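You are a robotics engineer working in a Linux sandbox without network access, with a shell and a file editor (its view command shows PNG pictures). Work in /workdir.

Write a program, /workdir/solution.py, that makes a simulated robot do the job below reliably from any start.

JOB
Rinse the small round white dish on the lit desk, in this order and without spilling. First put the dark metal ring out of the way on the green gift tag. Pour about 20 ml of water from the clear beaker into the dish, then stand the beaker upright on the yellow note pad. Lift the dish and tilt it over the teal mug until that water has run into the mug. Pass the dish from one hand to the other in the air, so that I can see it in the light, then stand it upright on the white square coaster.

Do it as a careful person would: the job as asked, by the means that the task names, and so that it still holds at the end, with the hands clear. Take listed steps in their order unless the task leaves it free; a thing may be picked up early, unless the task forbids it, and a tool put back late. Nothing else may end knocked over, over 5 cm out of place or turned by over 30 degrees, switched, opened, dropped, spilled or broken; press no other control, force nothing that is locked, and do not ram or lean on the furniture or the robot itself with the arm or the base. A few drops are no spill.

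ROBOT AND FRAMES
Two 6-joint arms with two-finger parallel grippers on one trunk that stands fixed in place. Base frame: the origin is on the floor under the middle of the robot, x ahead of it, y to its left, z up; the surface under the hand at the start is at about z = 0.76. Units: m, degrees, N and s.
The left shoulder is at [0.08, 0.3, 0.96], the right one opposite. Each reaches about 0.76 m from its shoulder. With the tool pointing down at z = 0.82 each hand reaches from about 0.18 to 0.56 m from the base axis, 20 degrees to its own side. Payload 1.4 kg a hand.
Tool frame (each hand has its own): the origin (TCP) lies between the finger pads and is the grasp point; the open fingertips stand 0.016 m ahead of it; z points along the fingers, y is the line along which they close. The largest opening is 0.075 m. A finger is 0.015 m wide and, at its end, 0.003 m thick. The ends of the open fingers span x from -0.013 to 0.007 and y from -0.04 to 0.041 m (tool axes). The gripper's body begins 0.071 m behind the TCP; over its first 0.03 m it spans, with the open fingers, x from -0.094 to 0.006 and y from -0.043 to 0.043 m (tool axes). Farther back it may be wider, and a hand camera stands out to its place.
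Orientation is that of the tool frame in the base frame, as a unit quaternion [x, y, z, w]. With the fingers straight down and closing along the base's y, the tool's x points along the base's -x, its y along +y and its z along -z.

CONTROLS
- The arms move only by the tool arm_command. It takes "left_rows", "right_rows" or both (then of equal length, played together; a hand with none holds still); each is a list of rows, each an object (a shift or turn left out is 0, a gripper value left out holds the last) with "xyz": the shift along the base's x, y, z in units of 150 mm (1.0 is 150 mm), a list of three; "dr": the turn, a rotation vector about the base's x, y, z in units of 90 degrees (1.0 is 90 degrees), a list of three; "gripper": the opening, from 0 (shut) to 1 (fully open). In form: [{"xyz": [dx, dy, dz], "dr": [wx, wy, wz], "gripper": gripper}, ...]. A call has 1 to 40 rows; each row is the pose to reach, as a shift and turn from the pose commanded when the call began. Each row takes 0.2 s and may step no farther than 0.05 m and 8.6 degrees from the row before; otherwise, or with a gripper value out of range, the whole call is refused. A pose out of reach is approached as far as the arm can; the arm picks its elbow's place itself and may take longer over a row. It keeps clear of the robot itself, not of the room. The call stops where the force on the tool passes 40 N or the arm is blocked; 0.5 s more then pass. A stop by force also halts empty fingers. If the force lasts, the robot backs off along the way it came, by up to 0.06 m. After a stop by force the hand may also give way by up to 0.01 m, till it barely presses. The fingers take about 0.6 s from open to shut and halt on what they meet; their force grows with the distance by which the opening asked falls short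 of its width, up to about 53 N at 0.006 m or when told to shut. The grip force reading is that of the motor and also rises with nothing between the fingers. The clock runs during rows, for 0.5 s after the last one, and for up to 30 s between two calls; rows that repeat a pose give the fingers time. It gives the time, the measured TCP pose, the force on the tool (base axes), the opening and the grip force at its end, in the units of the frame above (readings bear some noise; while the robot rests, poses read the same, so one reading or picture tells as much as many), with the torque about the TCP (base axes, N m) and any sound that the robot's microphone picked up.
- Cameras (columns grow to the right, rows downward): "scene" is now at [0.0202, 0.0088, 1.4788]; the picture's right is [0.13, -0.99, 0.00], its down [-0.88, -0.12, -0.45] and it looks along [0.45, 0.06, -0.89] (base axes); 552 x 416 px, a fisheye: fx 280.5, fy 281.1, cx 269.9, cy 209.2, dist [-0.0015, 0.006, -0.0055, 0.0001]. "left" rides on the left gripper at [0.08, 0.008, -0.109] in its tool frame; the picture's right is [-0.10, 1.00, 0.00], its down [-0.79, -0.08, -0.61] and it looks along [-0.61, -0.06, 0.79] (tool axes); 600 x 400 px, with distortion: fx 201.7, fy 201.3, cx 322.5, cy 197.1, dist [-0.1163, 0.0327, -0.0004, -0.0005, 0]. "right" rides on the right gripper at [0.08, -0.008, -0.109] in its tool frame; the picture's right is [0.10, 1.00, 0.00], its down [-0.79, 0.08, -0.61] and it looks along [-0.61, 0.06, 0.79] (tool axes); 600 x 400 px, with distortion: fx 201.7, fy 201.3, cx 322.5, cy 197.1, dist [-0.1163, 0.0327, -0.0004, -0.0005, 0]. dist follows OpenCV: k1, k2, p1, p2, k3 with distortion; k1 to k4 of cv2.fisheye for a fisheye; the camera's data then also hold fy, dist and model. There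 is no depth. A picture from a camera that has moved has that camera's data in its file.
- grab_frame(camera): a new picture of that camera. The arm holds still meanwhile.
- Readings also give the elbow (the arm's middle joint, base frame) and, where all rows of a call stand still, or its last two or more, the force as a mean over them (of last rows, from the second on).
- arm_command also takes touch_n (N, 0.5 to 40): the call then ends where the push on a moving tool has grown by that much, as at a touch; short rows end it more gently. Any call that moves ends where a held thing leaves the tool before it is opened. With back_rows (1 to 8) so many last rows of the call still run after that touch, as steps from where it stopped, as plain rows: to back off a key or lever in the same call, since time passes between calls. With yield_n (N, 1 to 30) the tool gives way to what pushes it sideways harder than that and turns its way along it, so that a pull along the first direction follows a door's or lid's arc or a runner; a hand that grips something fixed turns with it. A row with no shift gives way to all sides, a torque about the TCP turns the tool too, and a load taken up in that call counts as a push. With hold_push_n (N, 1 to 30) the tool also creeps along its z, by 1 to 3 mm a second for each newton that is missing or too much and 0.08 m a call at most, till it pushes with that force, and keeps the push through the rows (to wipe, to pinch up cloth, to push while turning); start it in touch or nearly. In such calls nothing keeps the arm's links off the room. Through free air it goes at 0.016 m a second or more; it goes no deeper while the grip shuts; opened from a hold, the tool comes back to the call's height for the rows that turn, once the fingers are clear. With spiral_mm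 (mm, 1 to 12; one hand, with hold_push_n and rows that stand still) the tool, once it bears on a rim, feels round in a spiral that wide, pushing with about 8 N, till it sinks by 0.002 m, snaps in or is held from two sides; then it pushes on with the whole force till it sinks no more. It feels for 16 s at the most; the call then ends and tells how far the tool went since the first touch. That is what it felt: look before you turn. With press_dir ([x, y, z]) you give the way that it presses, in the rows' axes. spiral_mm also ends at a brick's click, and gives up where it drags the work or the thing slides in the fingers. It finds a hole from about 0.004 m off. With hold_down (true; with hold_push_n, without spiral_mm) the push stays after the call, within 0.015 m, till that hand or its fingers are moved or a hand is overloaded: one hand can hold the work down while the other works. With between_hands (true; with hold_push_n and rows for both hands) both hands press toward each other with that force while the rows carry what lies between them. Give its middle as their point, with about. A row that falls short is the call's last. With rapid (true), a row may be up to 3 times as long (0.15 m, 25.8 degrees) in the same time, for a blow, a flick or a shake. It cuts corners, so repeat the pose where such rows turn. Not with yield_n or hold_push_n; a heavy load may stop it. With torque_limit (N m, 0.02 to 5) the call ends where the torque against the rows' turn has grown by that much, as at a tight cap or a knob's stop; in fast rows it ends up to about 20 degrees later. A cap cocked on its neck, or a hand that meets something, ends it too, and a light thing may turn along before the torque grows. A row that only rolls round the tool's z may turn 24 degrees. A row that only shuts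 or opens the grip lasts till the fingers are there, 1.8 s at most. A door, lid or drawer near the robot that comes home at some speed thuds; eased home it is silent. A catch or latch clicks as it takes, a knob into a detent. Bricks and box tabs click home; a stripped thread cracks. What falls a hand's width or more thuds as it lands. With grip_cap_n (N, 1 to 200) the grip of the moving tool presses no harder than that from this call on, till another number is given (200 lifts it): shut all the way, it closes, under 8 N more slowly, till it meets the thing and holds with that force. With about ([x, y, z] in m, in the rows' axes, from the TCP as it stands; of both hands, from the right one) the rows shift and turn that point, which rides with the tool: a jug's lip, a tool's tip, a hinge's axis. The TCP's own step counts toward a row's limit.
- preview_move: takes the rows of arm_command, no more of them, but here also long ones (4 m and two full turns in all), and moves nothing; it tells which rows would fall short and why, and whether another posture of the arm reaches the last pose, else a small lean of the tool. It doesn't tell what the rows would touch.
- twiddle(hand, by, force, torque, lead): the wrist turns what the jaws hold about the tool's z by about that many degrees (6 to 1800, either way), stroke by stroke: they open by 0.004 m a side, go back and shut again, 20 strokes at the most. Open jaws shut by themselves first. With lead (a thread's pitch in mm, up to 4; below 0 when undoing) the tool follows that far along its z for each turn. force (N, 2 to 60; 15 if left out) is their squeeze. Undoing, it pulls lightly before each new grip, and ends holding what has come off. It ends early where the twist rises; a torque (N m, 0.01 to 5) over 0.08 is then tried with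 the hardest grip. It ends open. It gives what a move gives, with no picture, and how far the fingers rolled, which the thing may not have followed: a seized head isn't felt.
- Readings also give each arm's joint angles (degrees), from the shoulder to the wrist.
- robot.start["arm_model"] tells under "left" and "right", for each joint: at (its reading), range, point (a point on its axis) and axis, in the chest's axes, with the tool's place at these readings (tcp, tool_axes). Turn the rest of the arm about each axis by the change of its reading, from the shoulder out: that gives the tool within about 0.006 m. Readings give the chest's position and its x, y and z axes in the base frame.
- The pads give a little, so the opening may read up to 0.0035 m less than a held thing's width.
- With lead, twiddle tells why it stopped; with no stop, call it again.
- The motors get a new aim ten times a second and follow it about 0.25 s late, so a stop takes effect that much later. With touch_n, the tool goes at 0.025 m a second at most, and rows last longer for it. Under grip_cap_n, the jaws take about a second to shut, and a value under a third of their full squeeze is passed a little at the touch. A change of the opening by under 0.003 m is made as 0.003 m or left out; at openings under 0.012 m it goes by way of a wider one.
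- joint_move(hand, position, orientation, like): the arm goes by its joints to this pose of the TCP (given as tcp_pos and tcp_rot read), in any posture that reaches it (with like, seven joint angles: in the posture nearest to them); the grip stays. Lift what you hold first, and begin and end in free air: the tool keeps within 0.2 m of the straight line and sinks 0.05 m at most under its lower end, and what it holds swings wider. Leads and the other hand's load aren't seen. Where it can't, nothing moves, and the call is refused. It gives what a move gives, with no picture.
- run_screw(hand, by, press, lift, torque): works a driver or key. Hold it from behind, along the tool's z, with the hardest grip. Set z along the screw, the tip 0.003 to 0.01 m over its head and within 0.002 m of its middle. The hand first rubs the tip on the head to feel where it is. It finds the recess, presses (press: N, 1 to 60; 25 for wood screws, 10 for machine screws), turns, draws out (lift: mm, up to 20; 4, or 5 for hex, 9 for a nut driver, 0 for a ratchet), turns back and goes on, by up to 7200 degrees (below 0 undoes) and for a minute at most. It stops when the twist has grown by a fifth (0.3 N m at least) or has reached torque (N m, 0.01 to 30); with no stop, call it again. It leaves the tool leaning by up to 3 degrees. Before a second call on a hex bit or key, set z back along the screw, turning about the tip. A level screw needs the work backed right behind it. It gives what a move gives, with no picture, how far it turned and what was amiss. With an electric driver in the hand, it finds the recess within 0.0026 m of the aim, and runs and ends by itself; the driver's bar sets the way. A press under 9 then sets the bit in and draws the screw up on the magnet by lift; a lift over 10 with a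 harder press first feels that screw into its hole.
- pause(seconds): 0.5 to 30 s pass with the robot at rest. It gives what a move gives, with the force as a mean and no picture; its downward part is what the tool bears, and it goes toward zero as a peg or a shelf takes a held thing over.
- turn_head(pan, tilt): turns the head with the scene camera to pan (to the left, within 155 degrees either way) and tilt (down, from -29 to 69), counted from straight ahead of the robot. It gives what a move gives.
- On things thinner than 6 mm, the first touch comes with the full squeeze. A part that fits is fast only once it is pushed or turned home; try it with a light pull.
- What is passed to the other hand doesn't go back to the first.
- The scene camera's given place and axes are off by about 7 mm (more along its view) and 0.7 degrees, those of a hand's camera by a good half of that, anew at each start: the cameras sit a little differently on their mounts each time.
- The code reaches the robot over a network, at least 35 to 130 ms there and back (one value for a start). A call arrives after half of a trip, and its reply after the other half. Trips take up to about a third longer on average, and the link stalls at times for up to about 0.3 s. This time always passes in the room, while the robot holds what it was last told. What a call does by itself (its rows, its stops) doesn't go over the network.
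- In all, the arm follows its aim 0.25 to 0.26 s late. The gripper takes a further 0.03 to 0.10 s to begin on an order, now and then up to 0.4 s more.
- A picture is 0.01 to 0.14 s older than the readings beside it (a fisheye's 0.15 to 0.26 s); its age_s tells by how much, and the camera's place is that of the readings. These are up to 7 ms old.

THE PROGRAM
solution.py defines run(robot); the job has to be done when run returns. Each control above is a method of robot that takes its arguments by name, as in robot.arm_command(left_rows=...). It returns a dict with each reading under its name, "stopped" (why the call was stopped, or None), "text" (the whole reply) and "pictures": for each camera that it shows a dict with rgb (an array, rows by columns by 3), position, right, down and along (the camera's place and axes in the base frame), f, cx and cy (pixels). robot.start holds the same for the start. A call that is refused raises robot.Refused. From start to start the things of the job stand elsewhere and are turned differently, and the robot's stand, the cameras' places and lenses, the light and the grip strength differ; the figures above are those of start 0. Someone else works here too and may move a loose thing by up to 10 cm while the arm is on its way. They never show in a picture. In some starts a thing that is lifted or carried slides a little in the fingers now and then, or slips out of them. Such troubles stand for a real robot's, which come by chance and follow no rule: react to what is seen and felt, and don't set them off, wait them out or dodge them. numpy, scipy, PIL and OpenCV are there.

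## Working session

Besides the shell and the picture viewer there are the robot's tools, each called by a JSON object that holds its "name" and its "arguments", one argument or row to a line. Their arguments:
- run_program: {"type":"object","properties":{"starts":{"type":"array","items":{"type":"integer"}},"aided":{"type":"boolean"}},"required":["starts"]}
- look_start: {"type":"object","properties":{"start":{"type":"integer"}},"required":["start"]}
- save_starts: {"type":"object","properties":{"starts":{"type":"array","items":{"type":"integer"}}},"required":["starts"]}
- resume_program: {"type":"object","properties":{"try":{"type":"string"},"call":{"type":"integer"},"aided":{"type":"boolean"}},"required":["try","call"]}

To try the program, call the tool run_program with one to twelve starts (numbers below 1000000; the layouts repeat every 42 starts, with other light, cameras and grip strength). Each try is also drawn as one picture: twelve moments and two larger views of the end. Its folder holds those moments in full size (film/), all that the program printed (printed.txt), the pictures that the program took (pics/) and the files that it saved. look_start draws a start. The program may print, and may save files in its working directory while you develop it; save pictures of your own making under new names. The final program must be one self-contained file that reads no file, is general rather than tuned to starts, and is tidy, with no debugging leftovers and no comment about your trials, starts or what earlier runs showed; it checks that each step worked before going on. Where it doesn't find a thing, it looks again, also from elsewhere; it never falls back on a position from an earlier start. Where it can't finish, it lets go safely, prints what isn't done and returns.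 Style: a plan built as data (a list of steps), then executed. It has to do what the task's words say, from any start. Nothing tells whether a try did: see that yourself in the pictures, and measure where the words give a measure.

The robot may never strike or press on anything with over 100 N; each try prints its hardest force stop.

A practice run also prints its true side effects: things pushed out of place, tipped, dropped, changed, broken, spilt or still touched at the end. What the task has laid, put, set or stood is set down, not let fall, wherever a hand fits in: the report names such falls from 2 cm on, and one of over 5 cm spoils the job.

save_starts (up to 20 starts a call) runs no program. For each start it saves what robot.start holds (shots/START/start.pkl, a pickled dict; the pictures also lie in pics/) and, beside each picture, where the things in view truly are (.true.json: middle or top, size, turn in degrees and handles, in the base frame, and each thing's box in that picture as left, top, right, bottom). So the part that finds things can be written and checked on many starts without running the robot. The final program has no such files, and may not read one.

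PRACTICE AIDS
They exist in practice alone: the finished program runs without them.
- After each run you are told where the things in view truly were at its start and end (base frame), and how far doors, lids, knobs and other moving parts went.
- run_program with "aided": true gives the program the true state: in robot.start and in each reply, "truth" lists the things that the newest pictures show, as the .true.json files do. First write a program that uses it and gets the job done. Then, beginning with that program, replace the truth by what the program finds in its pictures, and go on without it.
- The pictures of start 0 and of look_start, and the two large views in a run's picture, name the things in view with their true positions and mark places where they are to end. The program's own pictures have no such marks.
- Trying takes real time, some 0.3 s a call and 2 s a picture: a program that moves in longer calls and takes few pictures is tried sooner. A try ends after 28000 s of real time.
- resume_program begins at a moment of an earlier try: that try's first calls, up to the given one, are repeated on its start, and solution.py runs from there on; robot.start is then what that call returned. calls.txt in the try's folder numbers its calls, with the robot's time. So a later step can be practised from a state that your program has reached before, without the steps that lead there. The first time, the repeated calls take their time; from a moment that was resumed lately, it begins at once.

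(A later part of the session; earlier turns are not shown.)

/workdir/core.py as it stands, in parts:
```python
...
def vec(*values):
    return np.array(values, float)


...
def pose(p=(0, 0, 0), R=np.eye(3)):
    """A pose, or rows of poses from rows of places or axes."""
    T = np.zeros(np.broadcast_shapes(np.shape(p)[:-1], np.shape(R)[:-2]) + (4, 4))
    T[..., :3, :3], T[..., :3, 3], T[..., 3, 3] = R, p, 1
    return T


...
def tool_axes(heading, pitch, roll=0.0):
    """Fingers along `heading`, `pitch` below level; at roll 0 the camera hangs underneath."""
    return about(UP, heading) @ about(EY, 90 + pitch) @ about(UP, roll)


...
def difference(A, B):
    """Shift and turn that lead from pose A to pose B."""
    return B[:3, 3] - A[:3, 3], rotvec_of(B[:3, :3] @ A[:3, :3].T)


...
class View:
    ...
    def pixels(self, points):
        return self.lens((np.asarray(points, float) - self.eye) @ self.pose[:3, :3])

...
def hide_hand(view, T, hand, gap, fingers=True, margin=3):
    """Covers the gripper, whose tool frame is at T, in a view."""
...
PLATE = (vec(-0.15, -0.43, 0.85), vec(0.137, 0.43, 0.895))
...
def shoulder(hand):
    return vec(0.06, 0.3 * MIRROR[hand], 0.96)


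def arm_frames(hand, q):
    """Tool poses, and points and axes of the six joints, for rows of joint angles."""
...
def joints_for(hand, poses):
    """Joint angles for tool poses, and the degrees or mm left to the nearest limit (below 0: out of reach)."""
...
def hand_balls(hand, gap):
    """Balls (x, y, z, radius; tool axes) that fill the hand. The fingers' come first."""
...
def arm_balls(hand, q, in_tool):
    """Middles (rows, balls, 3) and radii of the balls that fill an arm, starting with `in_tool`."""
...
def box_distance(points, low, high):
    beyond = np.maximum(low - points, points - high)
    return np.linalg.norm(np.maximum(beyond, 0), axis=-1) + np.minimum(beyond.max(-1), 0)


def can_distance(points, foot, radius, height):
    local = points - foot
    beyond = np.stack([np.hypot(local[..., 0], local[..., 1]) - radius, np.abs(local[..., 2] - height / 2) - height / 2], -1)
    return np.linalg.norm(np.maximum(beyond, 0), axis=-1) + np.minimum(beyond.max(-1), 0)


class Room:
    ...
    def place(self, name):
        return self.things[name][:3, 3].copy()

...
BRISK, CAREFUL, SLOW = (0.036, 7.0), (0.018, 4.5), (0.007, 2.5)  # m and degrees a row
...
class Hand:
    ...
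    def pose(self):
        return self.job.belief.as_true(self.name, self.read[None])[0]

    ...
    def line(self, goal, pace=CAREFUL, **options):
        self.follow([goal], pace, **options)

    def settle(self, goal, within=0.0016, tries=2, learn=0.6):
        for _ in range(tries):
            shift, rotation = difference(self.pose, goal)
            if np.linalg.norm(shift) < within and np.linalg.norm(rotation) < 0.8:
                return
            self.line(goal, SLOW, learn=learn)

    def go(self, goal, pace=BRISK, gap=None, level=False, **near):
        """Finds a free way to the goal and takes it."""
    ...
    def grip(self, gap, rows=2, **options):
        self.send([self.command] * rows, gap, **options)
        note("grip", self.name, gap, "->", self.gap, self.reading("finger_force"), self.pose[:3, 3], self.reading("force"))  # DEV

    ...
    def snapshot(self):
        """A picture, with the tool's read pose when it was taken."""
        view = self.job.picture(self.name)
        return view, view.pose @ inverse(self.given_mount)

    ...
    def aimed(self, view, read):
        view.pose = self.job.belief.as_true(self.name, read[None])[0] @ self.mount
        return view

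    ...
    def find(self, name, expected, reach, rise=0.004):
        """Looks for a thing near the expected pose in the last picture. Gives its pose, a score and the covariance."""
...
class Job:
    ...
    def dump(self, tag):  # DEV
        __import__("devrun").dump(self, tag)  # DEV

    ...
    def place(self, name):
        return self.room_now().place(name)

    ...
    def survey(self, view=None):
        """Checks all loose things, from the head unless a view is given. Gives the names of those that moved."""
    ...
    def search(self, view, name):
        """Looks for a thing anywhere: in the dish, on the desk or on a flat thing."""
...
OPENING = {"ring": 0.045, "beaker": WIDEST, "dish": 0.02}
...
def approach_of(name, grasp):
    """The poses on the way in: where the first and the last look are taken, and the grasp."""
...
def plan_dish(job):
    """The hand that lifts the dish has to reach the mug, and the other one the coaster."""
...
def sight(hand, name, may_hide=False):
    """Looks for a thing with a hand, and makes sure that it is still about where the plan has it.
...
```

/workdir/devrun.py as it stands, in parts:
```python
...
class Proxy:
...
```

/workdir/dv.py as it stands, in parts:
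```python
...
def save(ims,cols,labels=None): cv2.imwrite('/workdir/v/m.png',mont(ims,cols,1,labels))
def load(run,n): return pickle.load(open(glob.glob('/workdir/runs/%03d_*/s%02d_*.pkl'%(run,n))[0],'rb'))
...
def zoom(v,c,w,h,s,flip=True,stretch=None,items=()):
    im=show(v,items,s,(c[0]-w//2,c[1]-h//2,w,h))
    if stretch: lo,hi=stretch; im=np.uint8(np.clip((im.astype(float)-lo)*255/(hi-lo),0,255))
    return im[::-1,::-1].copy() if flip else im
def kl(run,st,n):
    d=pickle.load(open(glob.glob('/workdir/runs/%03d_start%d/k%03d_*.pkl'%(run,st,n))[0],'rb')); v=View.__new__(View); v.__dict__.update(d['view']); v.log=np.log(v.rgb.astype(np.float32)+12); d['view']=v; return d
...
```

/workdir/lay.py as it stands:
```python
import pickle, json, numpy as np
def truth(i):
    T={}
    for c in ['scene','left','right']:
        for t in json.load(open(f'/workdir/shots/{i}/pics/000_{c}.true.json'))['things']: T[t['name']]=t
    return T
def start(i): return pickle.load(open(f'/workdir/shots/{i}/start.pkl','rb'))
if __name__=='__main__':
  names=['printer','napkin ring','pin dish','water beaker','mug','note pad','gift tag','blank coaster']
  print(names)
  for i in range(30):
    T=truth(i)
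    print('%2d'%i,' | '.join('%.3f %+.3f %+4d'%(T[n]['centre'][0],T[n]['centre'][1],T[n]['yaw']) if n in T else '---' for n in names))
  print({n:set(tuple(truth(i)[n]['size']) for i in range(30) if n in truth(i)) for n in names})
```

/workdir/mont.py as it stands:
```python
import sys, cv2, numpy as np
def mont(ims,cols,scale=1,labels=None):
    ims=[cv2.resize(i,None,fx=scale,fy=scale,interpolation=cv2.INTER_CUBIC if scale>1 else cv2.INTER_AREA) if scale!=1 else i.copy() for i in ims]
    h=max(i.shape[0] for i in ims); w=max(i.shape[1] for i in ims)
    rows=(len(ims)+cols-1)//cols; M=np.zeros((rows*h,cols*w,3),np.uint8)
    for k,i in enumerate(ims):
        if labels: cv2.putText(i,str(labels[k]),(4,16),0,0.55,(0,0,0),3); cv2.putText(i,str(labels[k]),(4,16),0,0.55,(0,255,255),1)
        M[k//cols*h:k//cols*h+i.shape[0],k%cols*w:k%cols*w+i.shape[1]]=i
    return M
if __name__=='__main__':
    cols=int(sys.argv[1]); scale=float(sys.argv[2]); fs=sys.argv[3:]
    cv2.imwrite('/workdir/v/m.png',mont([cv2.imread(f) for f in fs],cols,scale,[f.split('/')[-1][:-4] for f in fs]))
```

{"name": "resume_program", "arguments": {
  "try": "017_start1",
  "call": 43
}}

```text
start 1: the program ran to its end; ended at 84 s after 3 calls; force stops 0; side effects: none; picture: runs/018_start1/film.png
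truly, at the start (base frame, m): napkin ring middle [0.47, 0.03, 0.773], turned -90.0 degrees; gift tag middle [0.681, 0.033, 0.761], turned -21.0 degrees; water beaker middle [0.453, 0.132, 0.815], turned -99.0 degrees; pin dish middle [0.47, 0.03, 0.773], turned -90.0 degrees; note pad middle [0.599, 0.085, 0.766], turned -180.0 degrees; mug middle [0.453, -0.1, 0.807], turned 33.0 degrees; blank coaster middle [0.59, -0.01, 0.762], turned -90.0 degrees; bookplate middle [0.55, -0.4, 0.761], turned -94.0 degrees; copy paper stack middle [0.587, 0.36, 0.776], turned -90.0 degrees; desk light switch middle [0.638, -0.158, 0.866], slid to 0.012 (shut 0.0, open 0.012); stapler head middle [0.518, -0.54, 0.808], turned to -0.0 degrees (shut 0.0, open 12.0); stapler middle [0.52, -0.54, 0.78], turned -90.0 degrees; desk top drawer middle [0.597, 0.223, 0.663], slid to 0.0 (shut 0.0, open 0.368); printer test page button middle [0.68, 0.465, 0.912], slid to -0.0 (shut 0.0, open 0.002); printer power button middle [0.68, 0.495, 0.912], slid to -0.0 (shut 0.0, open 0.002); printer middle [0.661, 0.36, 0.834], turned -90.0 degrees
truly, at the end (base frame, m): napkin ring middle [0.679, 0.033, 0.77], turned -127.0 degrees; gift tag middle [0.681, 0.033, 0.761], turned -20.0 degrees; water beaker middle [0.453, 0.132, 0.815], turned -99.0 degrees; pin dish middle [0.469, 0.03, 0.773], turned -90.0 degrees; note pad middle [0.599, 0.085, 0.766], turned -180.0 degrees; mug middle [0.453, -0.1, 0.807], turned 33.0 degrees; blank coaster middle [0.59, -0.01, 0.762], turned -90.0 degrees; stapler head middle [0.518, -0.54, 0.808], turned to -0.0 degrees (shut 0.0, open 12.0); bookplate middle [0.55, -0.4, 0.761], turned -94.0 degrees; copy paper stack middle [0.587, 0.36, 0.776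], turned -90.0 degrees; stapler middle [0.52, -0.54, 0.78], turned -90.0 degrees; hole punch lever middle [0.537, -0.67, 0.883], turned to -0.0 degrees (shut 0.0, open 32.0); desk light switch middle [0.638, -0.158, 0.866], slid to 0.012 (shut 0.0, open 0.012); printer test page button middle [0.68, 0.465, 0.912], slid to -0.0 (shut 0.0, open 0.002); folded glasses middle [0.48, 0.66, 0.781], turned -140.0 degrees; printer power button middle [0.68, 0.495, 0.912], slid to -0.0 (shut 0.0, open 0.002)
truly, parts that move: desk light switch slides from 0 (shut) to 12 (open) mm: 12 at the start, 12 to 12 on the way, 12 at the end; stapler head turns from 0 (shut) to 12 (open) degrees: -0 at the start, -0 to -0 on the way, -0 at the end; desk top drawer slides from 0 (shut) to 368 (open) mm: 0 at the start, 0 to 0 on the way, 0 at the end; printer test page button slides from 0 (shut) to 2 (open) mm: -0 at the start, -0 to -0 on the way, -0 at the end; printer power button slides from 0 (shut) to 2 (open) mm: -0 at the start, -0 to -0 on the way, -0 at the end; hole punch lever turns from 0 (shut) to 32 (open) degrees: -0 at the start, -0 to -0 on the way, -0 at the end; hole punch ram slides from 0 (shut) to 16 (open) mm: -0 at the start, -0 to -0 on the way, -0 at the end; desk middle drawer slides from 0 (shut) to 368 (open) mm: 0 at the start, 0 to 0 on the way, 0 at the end
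[[-19. -39. 136.  45.  80. -16.]
 [-13. -41. 139.  43.  84. -11.]
 [ -2. -45. 142.  39.  90.  -4.]
 [ 12. -50. 148.  35.  99.   7.]
 [ 22. -50. 151.  28. 106.  13.]
 [ 25. -41. 152.  17. 108.  15.]
 [ 28. -31. 153.   5. 112.  16.]
 [ 32. -22. 154.  -7. 115.  17.]
 [ 36. -11. 155. -20. 118.  19.]
 [ 39.  -3. 156. -30. 121.  20.]
 [ 41.   3. 157. -37. 123.  21.]
 [ 42.   6. 157. -41. 124.  21.]]
[[0.273 0.357 0.98 ]
 [0.275 0.339 0.976]
 [0.277 0.313 0.97 ]
 [0.275 0.277 0.964]
 [0.284 0.249 0.958]
 [0.311 0.231 0.949]
 [0.334 0.21  0.934]
 [0.352 0.187 0.916]
 [0.364 0.164 0.894]
 [0.368 0.147 0.875]
 [0.369 0.136 0.861]
 [0.368 0.131 0.854]]
left hand would fall short: row 4, 5, 6, 7, 8, 9, 10, 11, 12 (row 4: the arm would meet the robot's body; short by 0.031 m and 5.0 degrees; another posture of the arm reaches the last pose)
the left arm was stopped: it fell short [0.2745 0.3138 0.9695] [-2.4, -45.7, 0.0, 142.7, 39.6, 90.6, -3.8] clock: 84.0
left_tcp_pos: [0.2745, 0.3138, 0.9695]
left_tcp_rot: [0.009, 0.929, 0.025, 0.369]
left_force: [1.8, 1.4, 3.2]
left_ft_torque: [-0.03, 0.1, -0.01]
left_finger_gap: 0.075
left_finger_force: 0.0
left_joint angles: [-2.4, -45.7, 0.0, 142.7, 39.6, 90.6, -3.8]
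left_elbow: [-0.109, 0.2929, 1.144]
left hand out of reach, approached as far as the arm can: row 4 (row 4: the arm would meet the robot's body; short by 0.037 m and 5.0 degrees)
right_tcp_pos: [0.2717, -0.3613, 0.9721]
right_tcp_rot
```

```bash
cd /workdir && cat > solution.py <<'E'
import sys; sys.path.insert(0,'/workdir')
from devrun import *
from core import *
import re
def run(robot):
    job=pickle.load(open('/workdir/st1_3.pkl','rb')); job.robot=Proxy(robot,job.calls); h=job.left
    h.go(pose(vec(.36,.3,.99),tool_axes(0,50))); rng=np.random.default_rng(0); out=[]
    q0=joints_for('left',h.command)[0][0]
    for k in range(160):
        q1=rng.uniform([-40,-60,120,-88,30,-118],[100,40,175,88,150,118])
        Q=q0+np.outer(np.arange(1,41)/40,q1-q0); R=arm_frames('left',Q)[0]
        rows=[{"xyz":(s/.15).tolist(),"dr":(r/90).tolist()} for s,r in (difference(h.command,T) for T in R)]
        try: t=robot.preview_move(left_rows=rows)['text']
        except robot.Refused as e: t='refused '+str(e)
        out.append((Q,t))
    pickle.dump(out,open('probe.pkl','wb'))
E
```

```text
(no output)
```

{"name": "resume_program", "arguments": {
  "try": "017_start1",
  "call": 43
}}

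```text
start 1: the program ran to its end; ended at 89 s after 161 calls; force stops 0; side effects: none; picture: runs/019_start1/film.png
truly, at the start (base frame, m): napkin ring middle [0.47, 0.03, 0.773], turned -90.0 degrees; gift tag middle [0.681, 0.033, 0.761], turned -21.0 degrees; water beaker middle [0.453, 0.132, 0.815], turned -99.0 degrees; pin dish middle [0.47, 0.03, 0.773], turned -90.0 degrees; note pad middle [0.599, 0.085, 0.766], turned -180.0 degrees; mug middle [0.453, -0.1, 0.807], turned 33.0 degrees; blank coaster middle [0.59, -0.01, 0.762], turned -90.0 degrees; bookplate middle [0.55, -0.4, 0.761], turned -94.0 degrees; copy paper stack middle [0.587, 0.36, 0.776], turned -90.0 degrees; desk light switch middle [0.638, -0.158, 0.866], slid to 0.012 (shut 0.0, open 0.012); stapler head middle [0.518, -0.54, 0.808], turned to -0.0 degrees (shut 0.0, open 12.0); stapler middle [0.52, -0.54, 0.78], turned -90.0 degrees; desk top drawer middle [0.597, 0.223, 0.663], slid to 0.0 (shut 0.0, open 0.368); printer test page button middle [0.68, 0.465, 0.912], slid to -0.0 (shut 0.0, open 0.002); printer power button middle [0.68, 0.495, 0.912], slid to -0.0 (shut 0.0, open 0.002); printer middle [0.661, 0.36, 0.834], turned -90.0 degrees
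truly, at the end (base frame, m): napkin ring middle [0.679, 0.033, 0.77], turned -127.0 degrees; gift tag middle [0.681, 0.033, 0.761], turned -20.0 degrees; water beaker middle [0.453, 0.132, 0.815], turned -99.0 degrees; pin dish middle [0.469, 0.03, 0.773], turned -90.0 degrees; note pad middle [0.599, 0.085, 0.766], turned -180.0 degrees; mug middle [0.453, -0.1, 0.807], turned 33.0 degrees; blank coaster middle [0.59, -0.01, 0.762], turned -90.0 degrees; copy paper stack middle [0.587, 0.36, 0.776], turned -90.0 degrees; stapler head middle [0.518, -0.54, 0.808], turned to -0.0 degrees (shut 0.0, open 12.0); bookplate middle [0.55, -0.4, 0.761], turned -94.0 degrees; printer test page button middle [0.68, 0.465, 0.912], slid to -0.0 (shut 0.0, open 0.002); stapler middle [0.52, -0.54, 0.78], turned -90.0 degrees; desk top drawer middle [0.597, 0.223, 0.663], slid to 0.0 (shut 0.0, open 0.368); hole punch lever middle [0.537, -0.67, 0.883], turned to -0.0 degrees (shut 0.0, open 32.0); printer middle [0.661, 0.36, 0.834], turned -90.0 degrees; desk light switch middle [0.638, -0.158, 0.866], slid to 0.012 (shut 0.0, open 0.012)
truly, parts that move: desk light switch slides from 0 (shut) to 12 (open) mm: 12 at the start, 12 to 12 on the way, 12 at the end; stapler head turns from 0 (shut) to 12 (open) degrees: -0 at the start, -0 to -0 on the way, -0 at the end; desk top drawer slides from 0 (shut) to 368 (open) mm: 0 at the start, 0 to 0 on the way, 0 at the end; printer test page button slides from 0 (shut) to 2 (open) mm: -0 at the start, -0 to -0 on the way, -0 at the end; printer power button slides from 0 (shut) to 2 (open) mm: -0 at the start, -0 to -0 on the way, -0 at the end; hole punch lever turns from 0 (shut) to 32 (open) degrees: -0 at the start, -0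 to -0 on the way, -0 at the end
```

```bash
cd /workdir && cat > t30.py <<'E'
from dv import *
import re
out=pickle.load(open('runs/019_start1/probe.pkl','rb')); B=hand_balls('left',.075); S=shoulder('left')
def dists(Q):
    m,r=arm_balls('left',Q,B); T,pts,ax=arm_frames('left',Q); n=len(B)+4
    base=(can_distance(m[:,:n],vec(.06,.3,.85),.05,.15)-r[:n]); plate=(box_distance(m,*PLATE)-r)
    up=np.stack([pts[:,1]+(pts[:,2]-pts[:,1])*s for s in np.linspace(0,1,12)],1)
    d=np.linalg.norm(m[:,:n,None]-up[:,None],axis=-1).min(2)-r[:n]-.035
    mast=np.hypot(m[...,0]+.0,m[...,1])-r-.03
    return base,plate,d,mast,m
ok=[]
for Q,t in out:
    g=re.search(r'\(row (\d+): ([^;]*);',t)
    D=dists(Q)
    k=int(g.group(1))-1 if g else 40
    if k: ok.append([x[:k].min() for x in D[:4]])
    if g:
        v=[x[k].min() for x in D[:4]]
        if min(v[:3])>0.004 or 'body' not in g.group(2): print(Q[k].round(),g.group(2)[:40],(np.array(v)*1000).round(),[int(x[k].argmin()) for x in D[:4]])
ok=np.array(ok); print(len(ok),sum('fall short' in t for _,t in out),np.sort(ok,0)[:8].T*1000)
E
python t30.py
```

```text
[  38.    8.  146.   70.  122. -100.] the arm would meet the robot's body [  7.   7.  12. 200.] [19, 28, 19, 39]
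[ 21.  16. 160. -10.  97. -32.] the arm would meet the robot's body [ 54.  21.  61. 220.] [34, 34, 38, 39]
[  9.  -4. 142.  55.  67.  27.] the arm would meet the robot's body [ 28.   6.  30. 202.] [34, 0, 34, 34]
[ -9.   5. 145.  44.  89. -28.] the arm would meet the robot's body [ 35.  27.  36. 238.] [34, 9, 34, 39]
[  7. -18. 165.  15.  66. -50.] the arm would meet the robot's body [ 38.  10.  43. 222.] [38, 34, 38, 39]
[ 21.  23. 153. -17.  69.  64.] the arm would meet the robot's body [104.  13.  84. 160.] [38, 34, 38, 34]
[ 43.  22. 124.  55.  78. -34.] the arm would meet the robot's body [104.  16.  97. 159.] [34, 5, 34, 19]
[ 53.  17. 127.  36. 122.  94.] the arm would meet the robot's body [177.   9. 152. 117.] [14, 34, 38, 34]
[ 21.   5. 156.  -4.  66. -16.] the arm would meet the robot's body [ 48.  20.  74. 215.] [34, 34, 38, 15]
[ 78. -37. 145. -66.  56.  77.] the arm would meet the robot's body [121. 128. 111. -34.] [38, 45, 38, 2]
[  71.   -3.  145.  -39.   41. -108.] the arm would meet the robot's body [123.  71. 109.  27.] [38, 19, 38, 28]
[ -7. -13. 145.  36. 115.   7.] the arm would meet the robot's body [  9.  35.   5. 211.] [34, 34, 34, 39]
[ 40.   9. 147.  -4.  96.  10.] the arm would meet the robot's body [ 90.  19. 105. 196.] [34, 34, 38, 39]
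[  87.  -21.  129.   65.  135. -101.] joint 6 at its end (1 is at the shoulder [ 97. 110. 104.  18.] [19, 18, 19, 37]
[-11.   2. 160.  20.  56. -83.] the arm would meet the robot's body [ 43.  18.  58. 233.] [15, 15, 38, 39]
[-22.   7. 154.  -4.  72. -38.] the arm would meet the robot's body [ 93.  21.  81. 251.] [38, 34, 38, 39]
[-18.  -9. 147.  45.  97. -54.] the arm would meet the robot's body [ 49.  12.  62. 211.] [15, 15, 15, 39]
[ 89. -51. 160.  -1.  49. -29.] the arm would meet the robot's body [ 59.  32.  60. -26.] [38, 34, 38, 0]
[  63.  -17.  172.  -10.  128. -109.] the arm would meet the robot's body [ 10.   6.  15. 126.] [38, 29, 38, 37]
[ -3.  -0. 145.  49.  66.  32.] the arm would meet the robot's body [ 36.  17.  39. 215.] [34, 8, 34, 34]
[ 13.  15. 150.  27.  68.  27.] the arm would meet the robot's body [ 25.   4.  36. 196.] [34, 34, 34, 1]
[ 11.  10. 137.  56.  96. -12.] the arm would meet the robot's body [ 23.  21.  16. 228.] [34, 5, 34, 39]
[ 48.   7. 139.  35.  87.  41.] the arm would meet the robot's body [ 82.  15.  83. 120.] [34, 9, 34, 34]
160 61 [[-10.4252  -5.1309  -4.079   -3.9608  -3.6999  -1.8434  -1.6947   0.1082]
 [-43.0539 -41.0244 -34.1594 -31.9778 -26.9173 -25.5398 -23.0792 -20.7093]
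 [  2.9216   3.085    3.1948   5.2765   5.3772   6.1272   6.3129   6.7524]
 [-45.3372 -31.8172 -29.7657 -26.1127 -23.3156 -18.1925  -6.6505  -5.6551]]
```

```bash
cd /workdir && echo "## 10"; awk '/===== 5/,0' runs/017_start10/log.txt | grep -E "=====|survey ring|MOVED|SETB|_scene" | cut -c1-150 | head -34; echo "## 6"; awk '/===== 4/,/pour plan/' runs/017_start6/log.txt | grep -E "survey beaker|spot|moved|MOVED|SETB|left_beaker|right_beaker|^drive" | cut -c1-120; echo "## 1"; awk '/===== 6/,/===== 7/' runs/017_start1/log.txt | grep -E "spot|^moved|MOVED|SETB|  >|^drive|^grip|^held|total" | cut -c1-150 | head -40
```

```text
## 10
===== 5 stand the beaker on the note pad
survey ring score 0.83 hidden [ 0.5029 -0.1379  0.76  ] [-171. -191.]
MOVED ring
  > k049_scene
survey ring score 0.57  [ 0.502 -0.138  0.76 ] [-1. -0.]
  > k055_scene
===== 6 empty the dish into the mug
survey ring score 0.61  [ 0.5017 -0.1379  0.76  ] [-1. -0.]
  > k056_scene
survey ring score 0.57  [ 0.5022 -0.1379  0.76  ] [-1. -0.]
  > k060_scene
===== 7 pass the dish to the other hand
survey ring score 0.74 hidden [ 0.5041 -0.1375  0.76  ] [1. 0.]
  > k066_scene
===== 8 stand the dish on the coaster
  > k071_scene
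survey ring score 0.55  [ 0.5021 -0.1381  0.76  ] [-1. -0.]
  > k077_scene
===== 9 check that everything stands in its place
survey ring score 0.55  [ 0.5015 -0.138   0.76  ] [-1. -0.]
  > k078_scene
survey ring score 0.55  [ 0.5022 -0.1381  0.76  ] [-1. -0.]
  > k079_scene
SETBACK check that everything stands in its place there is no room to take the ring to the tag
survey ring score 0.56  [ 0.5005 -0.1381  0.76  ] [-2. -0.]
  > k080_scene
survey ring score 0.59  [ 0.5001 -0.1381  0.76  ] [-3. -0.]
  > k081_scene
survey ring score 0.56  [ 0.5006 -0.138   0.76  ] [-2. -0.]
  > k082_scene
SETBACK check that everything stands in its place there is no room to take the ring to the tag
survey ring score 0.53  [ 0.5008 -0.1382  0.76  ] [-2. -0.]
  > k083_scene
survey ring score 0.53  [ 0.5007 -0.1381  0.76  ] [-2. -0.]
## 6
survey beaker score 1.00  [0.47  0.069 0.76 ] [ 0. -0.]
drive right 85.8 to [0.4083 0.0134 0.845 ] off [ 0.4 -1.2  0.3] [-0.1  0.1 -0.5] bias [ 0.12  0.02  0.02 -0.34 -0.05 -0.
  > k025_right_beaker
spot right beaker score 0.44 off [-11.3  -5.9  -0.6] sd [0.4 0.5 0.2]
drive right 87.8 to [0.4265 0.032  0.83  ] off [0.2 0.3 0.3] [-0.  -0.   0.1] bias [ 0.13  0.02  0.07 -0.41  0.01 -0.01]
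  > k026_right_beaker
spot right beaker score 0.50 off [14.1 14.7 -3.2] sd [0.6 0.6 0.3]
SETBACK pour 20 ml into the dish the beaker is not where it was
drive right 91.4 to [ 0.3634 -0.0245  0.8502] off [0.6 0.7 0.8] [ 0.2 -0.2 -0.1] bias [ 0.1  -0.02  0.09 -0.19 -0.06 -0.
drive right 95.2 to [ 0.27 -0.36  0.97] off [ 0.5  0.5 -0.3] [-0.3 -0.5  0.3] bias [-0.01  0.24 -0.16  0.09 -0.06  0.04]
survey beaker score 1.00  [0.4702 0.0689 0.76  ] [4. 1.]
survey beaker score 1.00  [0.4702 0.0689 0.76  ] [4. 1.]
drive right 103.1 to [0.4044 0.0118 0.845 ] off [-0.  -1.4 -2.5] [-0.5  0.4 -0.2] bias [ 0.03  0.13 -0.04 -0.34 -0.15  0
  > k029_right_beaker
spot right beaker score 0.56 off [1.4 3.3 3.7] sd [0.5 0.5 0.2]
SETBACK pour 20 ml into the dish the beaker is not where it was
drive right 107.5 to [ 0.27 -0.36  0.97] off [ 4.9 -0.3  5.4] [-0.3 -1.4  0.4] bias [-0.08  0.18  0.35  0.09  0.05  0.04
survey beaker score 0.95  [0.47   0.0691 0.76  ] [4. 2.]
survey beaker score 0.95  [0.4699 0.0691 0.76  ] [4. 2.]
drive right 115.7 to [ 0.4272 -0.0059  0.845 ] off [-2.2 -2.7 -4.1] [-0.3  1.1 -0.5] bias [ 0.01  0.08  0.16 -0.18 -0.01
  > k032_right_beaker
spot right beaker score 0.58 off [-0.6  2.8  2.3] sd [0.3 0.5 0.2]
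drive right 118.0 to [0.441  0.0215 0.83  ] off [-0.8 -0.9 -1.5] [-0.3 -0.3  0.2] bias [-0.01  0.07 -0.02 -0.09 -0.06  0
  > k033_right_beaker
spot right beaker score 0.61 off [-0.9  0.1 -1.1] sd [0.3 0.4 0.2]
drive right 121.2 to [0.4666 0.0701 0.825 ] off [ 0.8 -0.7 -0.2] [-0.4 -0.3  0.2] bias [-0.01  0.07 -0.02 -0.09 -0.06  0
drive right 125.0 to [0.4674 0.0695 0.865 ] off [-2.  -2.8 -6.4] [-0.9  1.  -0.2] bias [-0.01 -0.17 -0.04 -0.64 -0.06  0
held right beaker score 0.64 moved [2.1 1.4 3. ] [-0.3 -0.4  0.5] gap 0.0679
held right beaker score 0.68 moved [0. 0. 0.] [0. 0. 0.] gap 0.0679
## 1
  > k060_scene
plan dish total 2.95
drive left 189.9 to [0.4207 0.0752 0.8628] off [ 0.2 -2.1 -4.7] [0.9 0.7 0.5] bias [ 0.17  0.22 -0.77  0.61 -0.28  0.35] gap 0.0196
  > k061_left_dish
spot left dish score 0.87 off [-2.2 -0.4 -0.6] sd [0.7 0.3 0.6]
drive left 192.1 to [0.4265 0.0712 0.8057] off [-1.3 -1.1 -2. ] [0.4 0.3 0.1] bias [-0.07  0.1  -0.69  0.38 -0.6   0.23] gap 0.0196
  > k062_left_dish
spot left dish score 0.72 off [ 0.4 -0.1 -1.1] sd [0.8 0.3 0.5]
drive left 193.9 to [0.4264 0.0713 0.8057] off [-1.1 -1.1 -2.1] [-0.1 -0.2 -0.2] bias [-0.2   0.1  -0.92  1.05 -0.6   0.21] gap 0.0196
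drive left 196.2 to [0.4442 0.0594 0.7847] off [ 2.6 -1.5  3.2] [-0.7 -0.8 -0. ] bias [-0.2   0.1  -0.92  1.05 -0.6   0.21] gap 0.0196
drive left 197.8 to [0.4442 0.0594 0.7847] off [ 3.  -1.5  1.7] [-0.7 -0.4  0.3] bias [-0.2   0.1  -0.92  1.05 -0.6   0.21] gap 0.0196
grip left 0 -> 0.0 42.5 [0.4471 0.0579 0.7862] [0.3, -0.2, 2.3]
SETBACK empty the dish into the mug the left fingers missed the dish
grip left 0.02 -> 0.02 0.1 [0.4464 0.0587 0.7846] [-0.6, 0.5, 0.7]
drive left 202.4 to [0.4225 0.0745 0.8625] off [-1.3  0.7 -0.7] [-0.1  0.2  0.1] bias [-0.17  0.17 -1.11  1.08 -0.55  0.11] gap 0.02
drive left 206.0 to [0.27 0.36 0.97] off [2.  1.8 9.1] [-0.  -1.7 -0.4] bias [ 0.51  0.51 -0.34  0.79  0.29  0.67] gap 0.02
MOVED dish
  > k063_scene
  > k064_scene
plan dish total 2.96
drive left 230.1 to [0.4387 0.0618 0.8628] off [-4.1  0.4 -9.8] [0.9 1.1 0.3] bias [ 0.22 -0.08 -0.6   0.8  -0.2   0.49] gap 0.02
  > k065_left_dish
spot left dish score 0.78 off [0.3 0.9 0.5] sd [0.8 0.3 0.6]
drive left 232.3 to [0.4451 0.0584 0.8057] off [-4.6 -0.4 -5.1] [0.5 0.7 0.2] bias [-0.09 -0.28 -0.88  0.77 -0.56  0.23] gap 0.02
  > k066_left_dish
spot left dish score 0.64 off [ 2.3  1.1 -1. ] sd [0.9 0.3 0.5]
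drive left 234.2 to [0.4454 0.0588 0.8057] off [-0.1 -0.7  0.3] [-0.2 -0.1 -0.1] bias [-0.1  -0.3  -0.94  0.77 -0.45  0.2 ] gap 0.02
drive left 236.6 to [0.4631 0.0469 0.7847] off [ 1.8 -0.6  1.5] [-0.1 -0.4  0. ] bias [-0.1  -0.3  -0.94  0.77 -0.45  0.2 ] gap 0.02
grip left 0 -> 0.0031 55.7 [0.4656 0.0458 0.7867] [-2.6, 1.7, 1.6]
drive left 240.3 to [0.4656 0.0458 0.8267] off [ 0.1 -0.  -0.7] [0.3 0.2 0.4] bias [-0.1  -0.33 -0.81  0.5  -0.45  0.2 ] gap 0.0031
  > k067_left_held
held left dish score 0.97 moved [-0.9 -0.8  2.3] [ 2.4  0.8 -1.4] gap 0.0031
  > k068_scene
drive left 244.8 to [ 0.4632 -0.0551  0.9144] off [-0.2  0.7  3.7] [-0.1 -0.7  0.3] bias [-0.14  0.18 -1.22  0.79 -0.73  0.16] gap 0.0031
  > k069_left_held
held left dish score 0.71 moved [0. 0. 0.] [0. 0. 0.] gap 0.0031
  > k070_left_mug
spot left mug score 0.79 off [-3.7  0.3  0.7] sd [0.2 0.3 0.4]
drive left 247.2 to [ 0.4612 -0.0551  0.8944] off [-0.3  0.9  1.5] [ 0.  -0.4  0.2] bias [-0.16  0.53 -1.5   1.08 -0.95  0.16] gap 0.0031
  > k071_left_held
```

```bash
cd /workdir && python - <<'E'
from dv import *
def J(r,st,n,s=.55): f=glob.glob('runs/%03d_start%d/k%03d_*.jpg'%(r,st,n))[0]; return cv2.resize(cv2.imread(f),(660,440) if 'scene' not in f else None,fx=s,fy=s,interpolation=cv2.INTER_AREA)
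ims=[J(17,6,25),J(17,6,26),J(17,1,62),J(17,1,66)]
for n in (49,78): ims.append(cv2.resize(cv2.imread(glob.glob('runs/017_start10/k%03d_*.jpg'%n)[0])[200:500,300:750],(660,440)))
save(ims,2,['6:25','6:26','1:62','1:66','10:49','10:78'])
E
awk '/===== 6/,/===== 7/' runs/017_start1/log.txt | grep -E "survey dish"
```

```text
survey dish score 1.00  [0.4684 0.028  0.76  ] [ 0. -1.]
survey dish score 0.88  [0.4862 0.0153 0.76  ] [ 18. -13.]
survey dish score 0.86  [0.4862 0.0154 0.76  ] [0. 0.]
```

View /workdir/v/m.png

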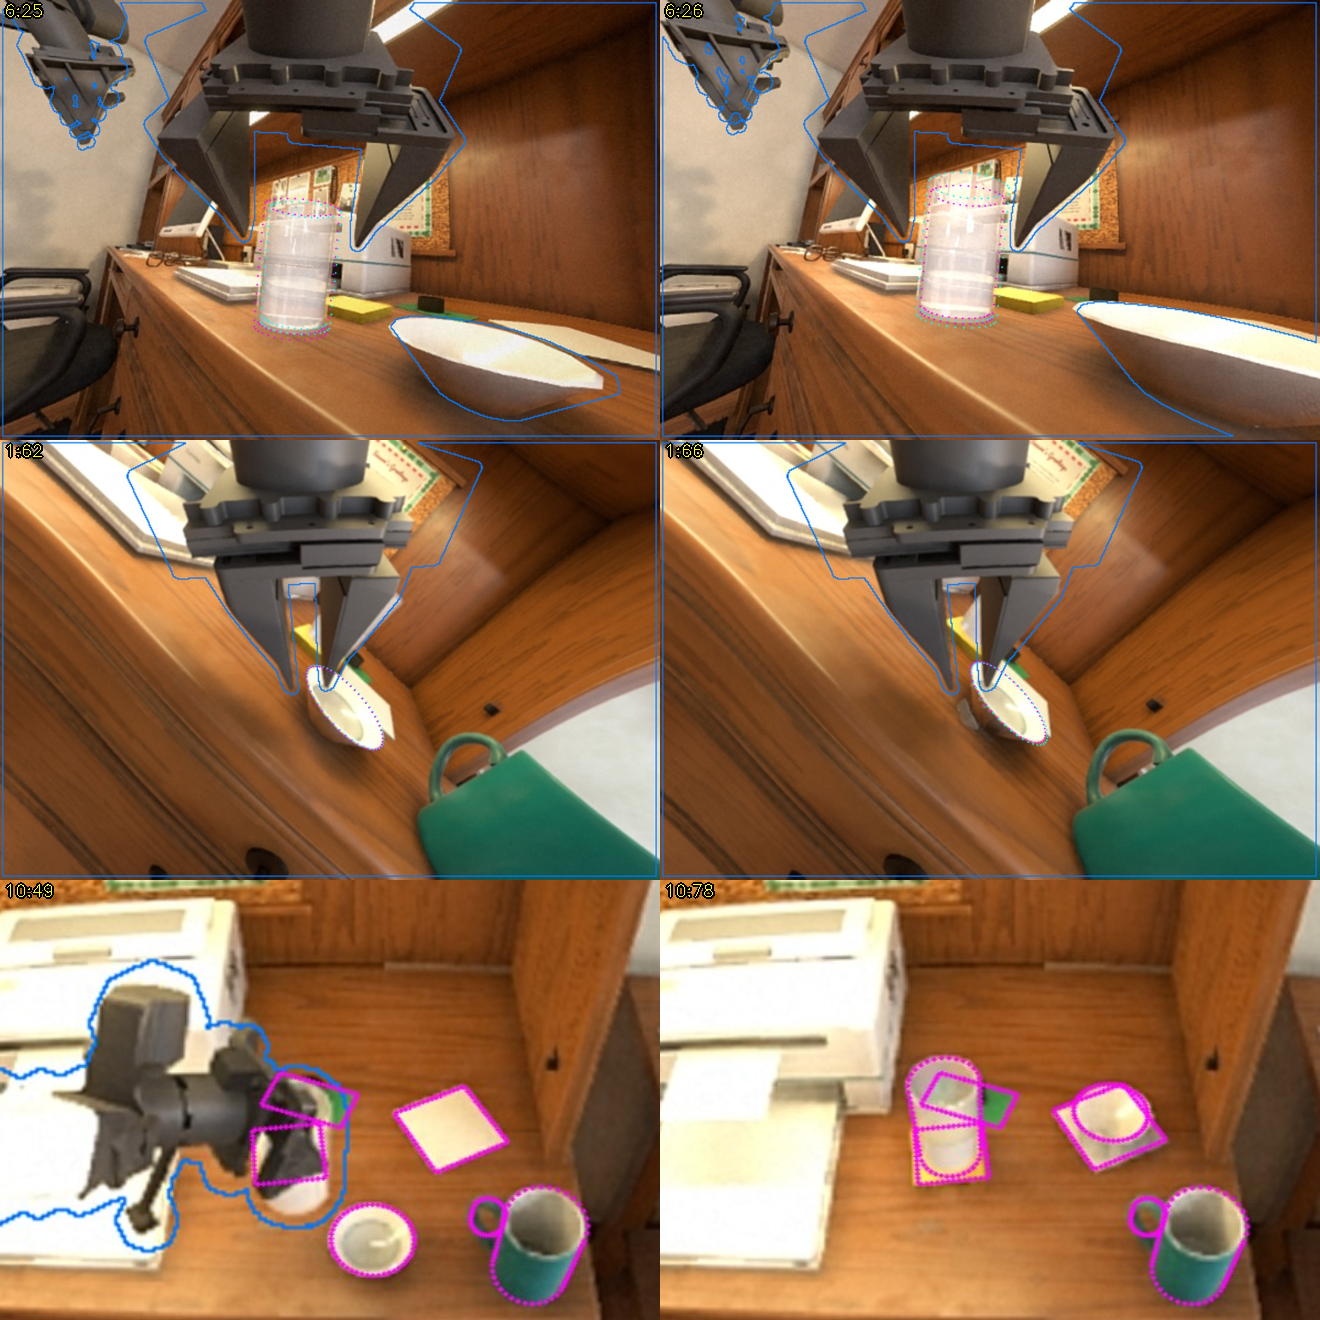

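```bash
cd /workdir && cp runs/017_start1/state_5.pkl st1_5.pkl && cat > solution.py <<'E'
import sys; sys.path.insert(0,'/workdir')
from devrun import *
from core import *
def run(robot):
    job=pickle.load(open('/workdir/st1_5.pkl','rb')); job.robot=Proxy(robot,job.calls); name='dish'
    job.survey(); hand,grip=plan_dish(job)
    def way_in(): return approach_of(name, pose(job.place(name)) @ grip)
    def peek():
        v,r=hand.snapshot(); hand.view=hand.aimed(v,r); hide_hand(v,hand.pose,hand.name,hand.gap); hand.find('dish',job.room.things['dish'],.03)
    hand.go(way_in()[0], gap=OPENING[name]); sight(hand,name); hand.line(way_in()[1]); sight(hand,name)
    hand.settle(way_in()[1], 0.002, 1); peek()
    hand.line(way_in()[2], SLOW, learn=0); peek()
    hand.settle(way_in()[2], 0.0035, 1, learn=0); peek()
    hand.grip(0); peek()
E
```

```text
(no output)
```

{"name": "resume_program", "arguments": {
  "try": "017_start1",
  "call": 101
}}

```text
start 1: the program ran to its end; ended at 201 s after 13 calls; force stops 0; side effects: spilled 8 ml or g; something was spilt; picture: runs/020_start1/film.png
truly, at the start (base frame, m): napkin ring middle [0.47, 0.03, 0.773], turned -90.0 degrees; gift tag middle [0.681, 0.033, 0.761], turned -21.0 degrees; water beaker middle [0.453, 0.132, 0.815], turned -99.0 degrees; pin dish middle [0.47, 0.03, 0.773], turned -90.0 degrees; note pad middle [0.599, 0.085, 0.766], turned -180.0 degrees; mug middle [0.453, -0.1, 0.807], turned 33.0 degrees; blank coaster middle [0.59, -0.01, 0.762], turned -90.0 degrees; bookplate middle [0.55, -0.4, 0.761], turned -94.0 degrees; copy paper stack middle [0.587, 0.36, 0.776], turned -90.0 degrees; desk light switch middle [0.638, -0.158, 0.866], slid to 0.012 (shut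 0.0, open 0.012); stapler head middle [0.518, -0.54, 0.808], turned to -0.0 degrees (shut 0.0, open 12.0); stapler middle [0.52, -0.54, 0.78], turned -90.0 degrees; desk top drawer middle [0.597, 0.223, 0.663], slid to 0.0 (shut 0.0, open 0.368); printer test page button middle [0.68, 0.465, 0.912], slid to -0.0 (shut 0.0, open 0.002); printer power button middle [0.68, 0.495, 0.912], slid to -0.0 (shut 0.0, open 0.002); printer middle [0.661, 0.36, 0.834], turned -90.0 degrees
truly, at the end (base frame, m): napkin ring middle [0.679, 0.033, 0.77], turned -127.0 degrees; gift tag middle [0.681, 0.033, 0.761], turned -20.0 degrees; water beaker middle [0.602, 0.081, 0.827], turned -78.0 degrees; pin dish middle [0.488, 0.016, 0.773], turned -94.0 degrees; note pad middle [0.599, 0.085, 0.766], turned -180.0 degrees; mug middle [0.453, -0.1, 0.807], turned 33.0 degrees; blank coaster middle [0.59, -0.01, 0.762], turned -90.0 degrees; desk top drawer middle [0.597, 0.223, 0.663], slid to 0.0 (shut 0.0, open 0.368); desk light switch middle [0.638, -0.158, 0.866], slid to 0.012 (shut 0.0, open 0.012); copy paper stack middle [0.587, 0.36, 0.776], turned -90.0 degrees; stapler head middle [0.518, -0.54, 0.808], turned to -0.0 degrees (shut 0.0, open 12.0); bookplate middle [0.55, -0.4, 0.761], turned -94.0 degrees; desk middle drawer middle [0.593, 0.223, 0.502], slid to 0.0 (shut 0.0, open 0.368); stapler middle [0.52, -0.54, 0.78], turned -90.0 degrees; hole punch lever middle [0.537, -0.67, 0.883], turned to -0.0 degrees (shut 0.0, open 32.0); printer middle [0.661, 0.36, 0.834], turned -90.0 degrees
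truly, parts that move: desk light switch slides from 0 (shut) to 12 (open) mm: 12 at the start, 12 to 12 on the way, 12 at the end; stapler head turns from 0 (shut) to 12 (open) degrees: -0 at the start, -0 to -0 on the way, -0 at the end; desk top drawer slides from 0 (shut) to 368 (open) mm: 0 at the start, 0 to 0 on the way, 0 at the end; printer test page button slides from 0 (shut) to 2 (open) mm: -0 at the start, -0 to -0 on the way, -0 at the end; printer power button slides from 0 (shut) to 2 (open) mm: -0 at the start, -0 to -0 on the way, -0 at the end; hole punch lever turns from 0 (shut) to 32 (open) degrees: -0 at the start, -0 to -0 on the way, -0 at the end; desk middle drawer slides from 0 (shut) to 368 (open) mm: 0 at the start, 0 to 0 on the way, 0 at the end; printer toner lid turns from 0 (shut) to 80 (open) degrees: -0 at the start, -0 to -0 on the way, -0 at the end
```

```bash
cd /workdir && grep -E "^spot|^drive|^grip|  >|plan dish" runs/020_start1/log.txt | cut -c1-140; python - <<'E'
from dv import *
ims=[]
for n in (4,5,6,7):
    d=kl(20,1,n); v=d['view']; P=d['items'][0][1]; v.clear[:]=1
    ims.append(zoom(v,v.pixels(d['hand']['pose'][:3,3])+[-10,-15],150,110,4,items=[('dish',P,(255,255,0))]))
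save(ims,2)
E
```

```text
  > k001_scene
plan dish left 0 1 0.57 -33.58737566270771
plan dish left 0 -1 0.80 -33.58737566270771
plan dish left 20 1 0.86 -4.855431972200133
plan dish left 20 -1 1.08 -62.31931935321528
plan dish left 40 1 2.29 18.060294950653564
plan dish left 40 -1 2.40 -85.23504627606897
plan dish right 0 1 5.72 13.846356731601801
plan dish right 0 -1 0.98 3.8463567316018015
plan dish right 20 1 2.77 27.578300422109375
plan dish right 20 -1 1.04 -9.885586958905773
plan dish right 40 1 3.82 40.49402734496307
plan dish right 40 -1 2.36 -22.80131388175947
plan dish total 2.95
drive left 191.2 to [0.4207 0.0752 0.8628] off [ 0.7 -1.9 -3.9] [0.8 0.6 0.6] bias [ 0.21  0.28 -0.79  0.69 -0.26  0.36] gap 0.0196
  > k002_left_dish
spot left dish score 0.87 off [-2.  -0.5 -0.6] sd [0.7 0.3 0.6]
drive left 193.6 to [0.4265 0.0712 0.8057] off [-2.6 -1.6 -2.3] [ 0.4  0.2 -0. ] bias [-0.13  0.18 -0.9   0.7  -0.6   0.24] gap 0.0196
  > k003_left_dish
spot left dish score 0.72 off [ 0.1 -0.  -1.1] sd [0.8 0.3 0.4]
drive left 195.4 to [0.4264 0.0712 0.8057] off [ 0.7 -1.3 -1.4] [ 0.2 -0.1  0. ] bias [-0.29  0.18 -0.75  0.79 -0.81  0.21] gap 0.0196
  > k004_left_dish
spot left dish score 0.72 off [ 2.   1.3 -0.3] sd [0.8 0.3 0.4]
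drive left 197.9 to [0.4442 0.0594 0.7847] off [ 0.8 -1.4  1.7] [-0.8 -0.2 -0. ] bias [-0.29  0.18 -0.75  0.79 -0.81  0.21] gap 0.0196
  > k005_left_dish
spot left dish score 0.16 off [12.6 -5.4 -4.9] sd [2.1 1.  1. ]
drive left 199.5 to [0.4442 0.0594 0.7847] off [ 0.5 -0.5 -1.2] [-0.4  0.2 -0.1] bias [-0.29  0.18 -0.75  0.79 -0.81  0.21] gap 0.0196
  > k006_left_dish
spot left dish score 0.20 off [ 6.2  3.3 -4.1] sd [3.  1.3 1.4]
grip left 0 -> 0.0 41.9 [0.4451 0.0593 0.783 ] [-0.4, 0.0, 1.2]
  > k007_left_dish
spot left dish score 0.74 off [-0.1 -3.8  6.5] sd [2.  1.1 0.6]
```

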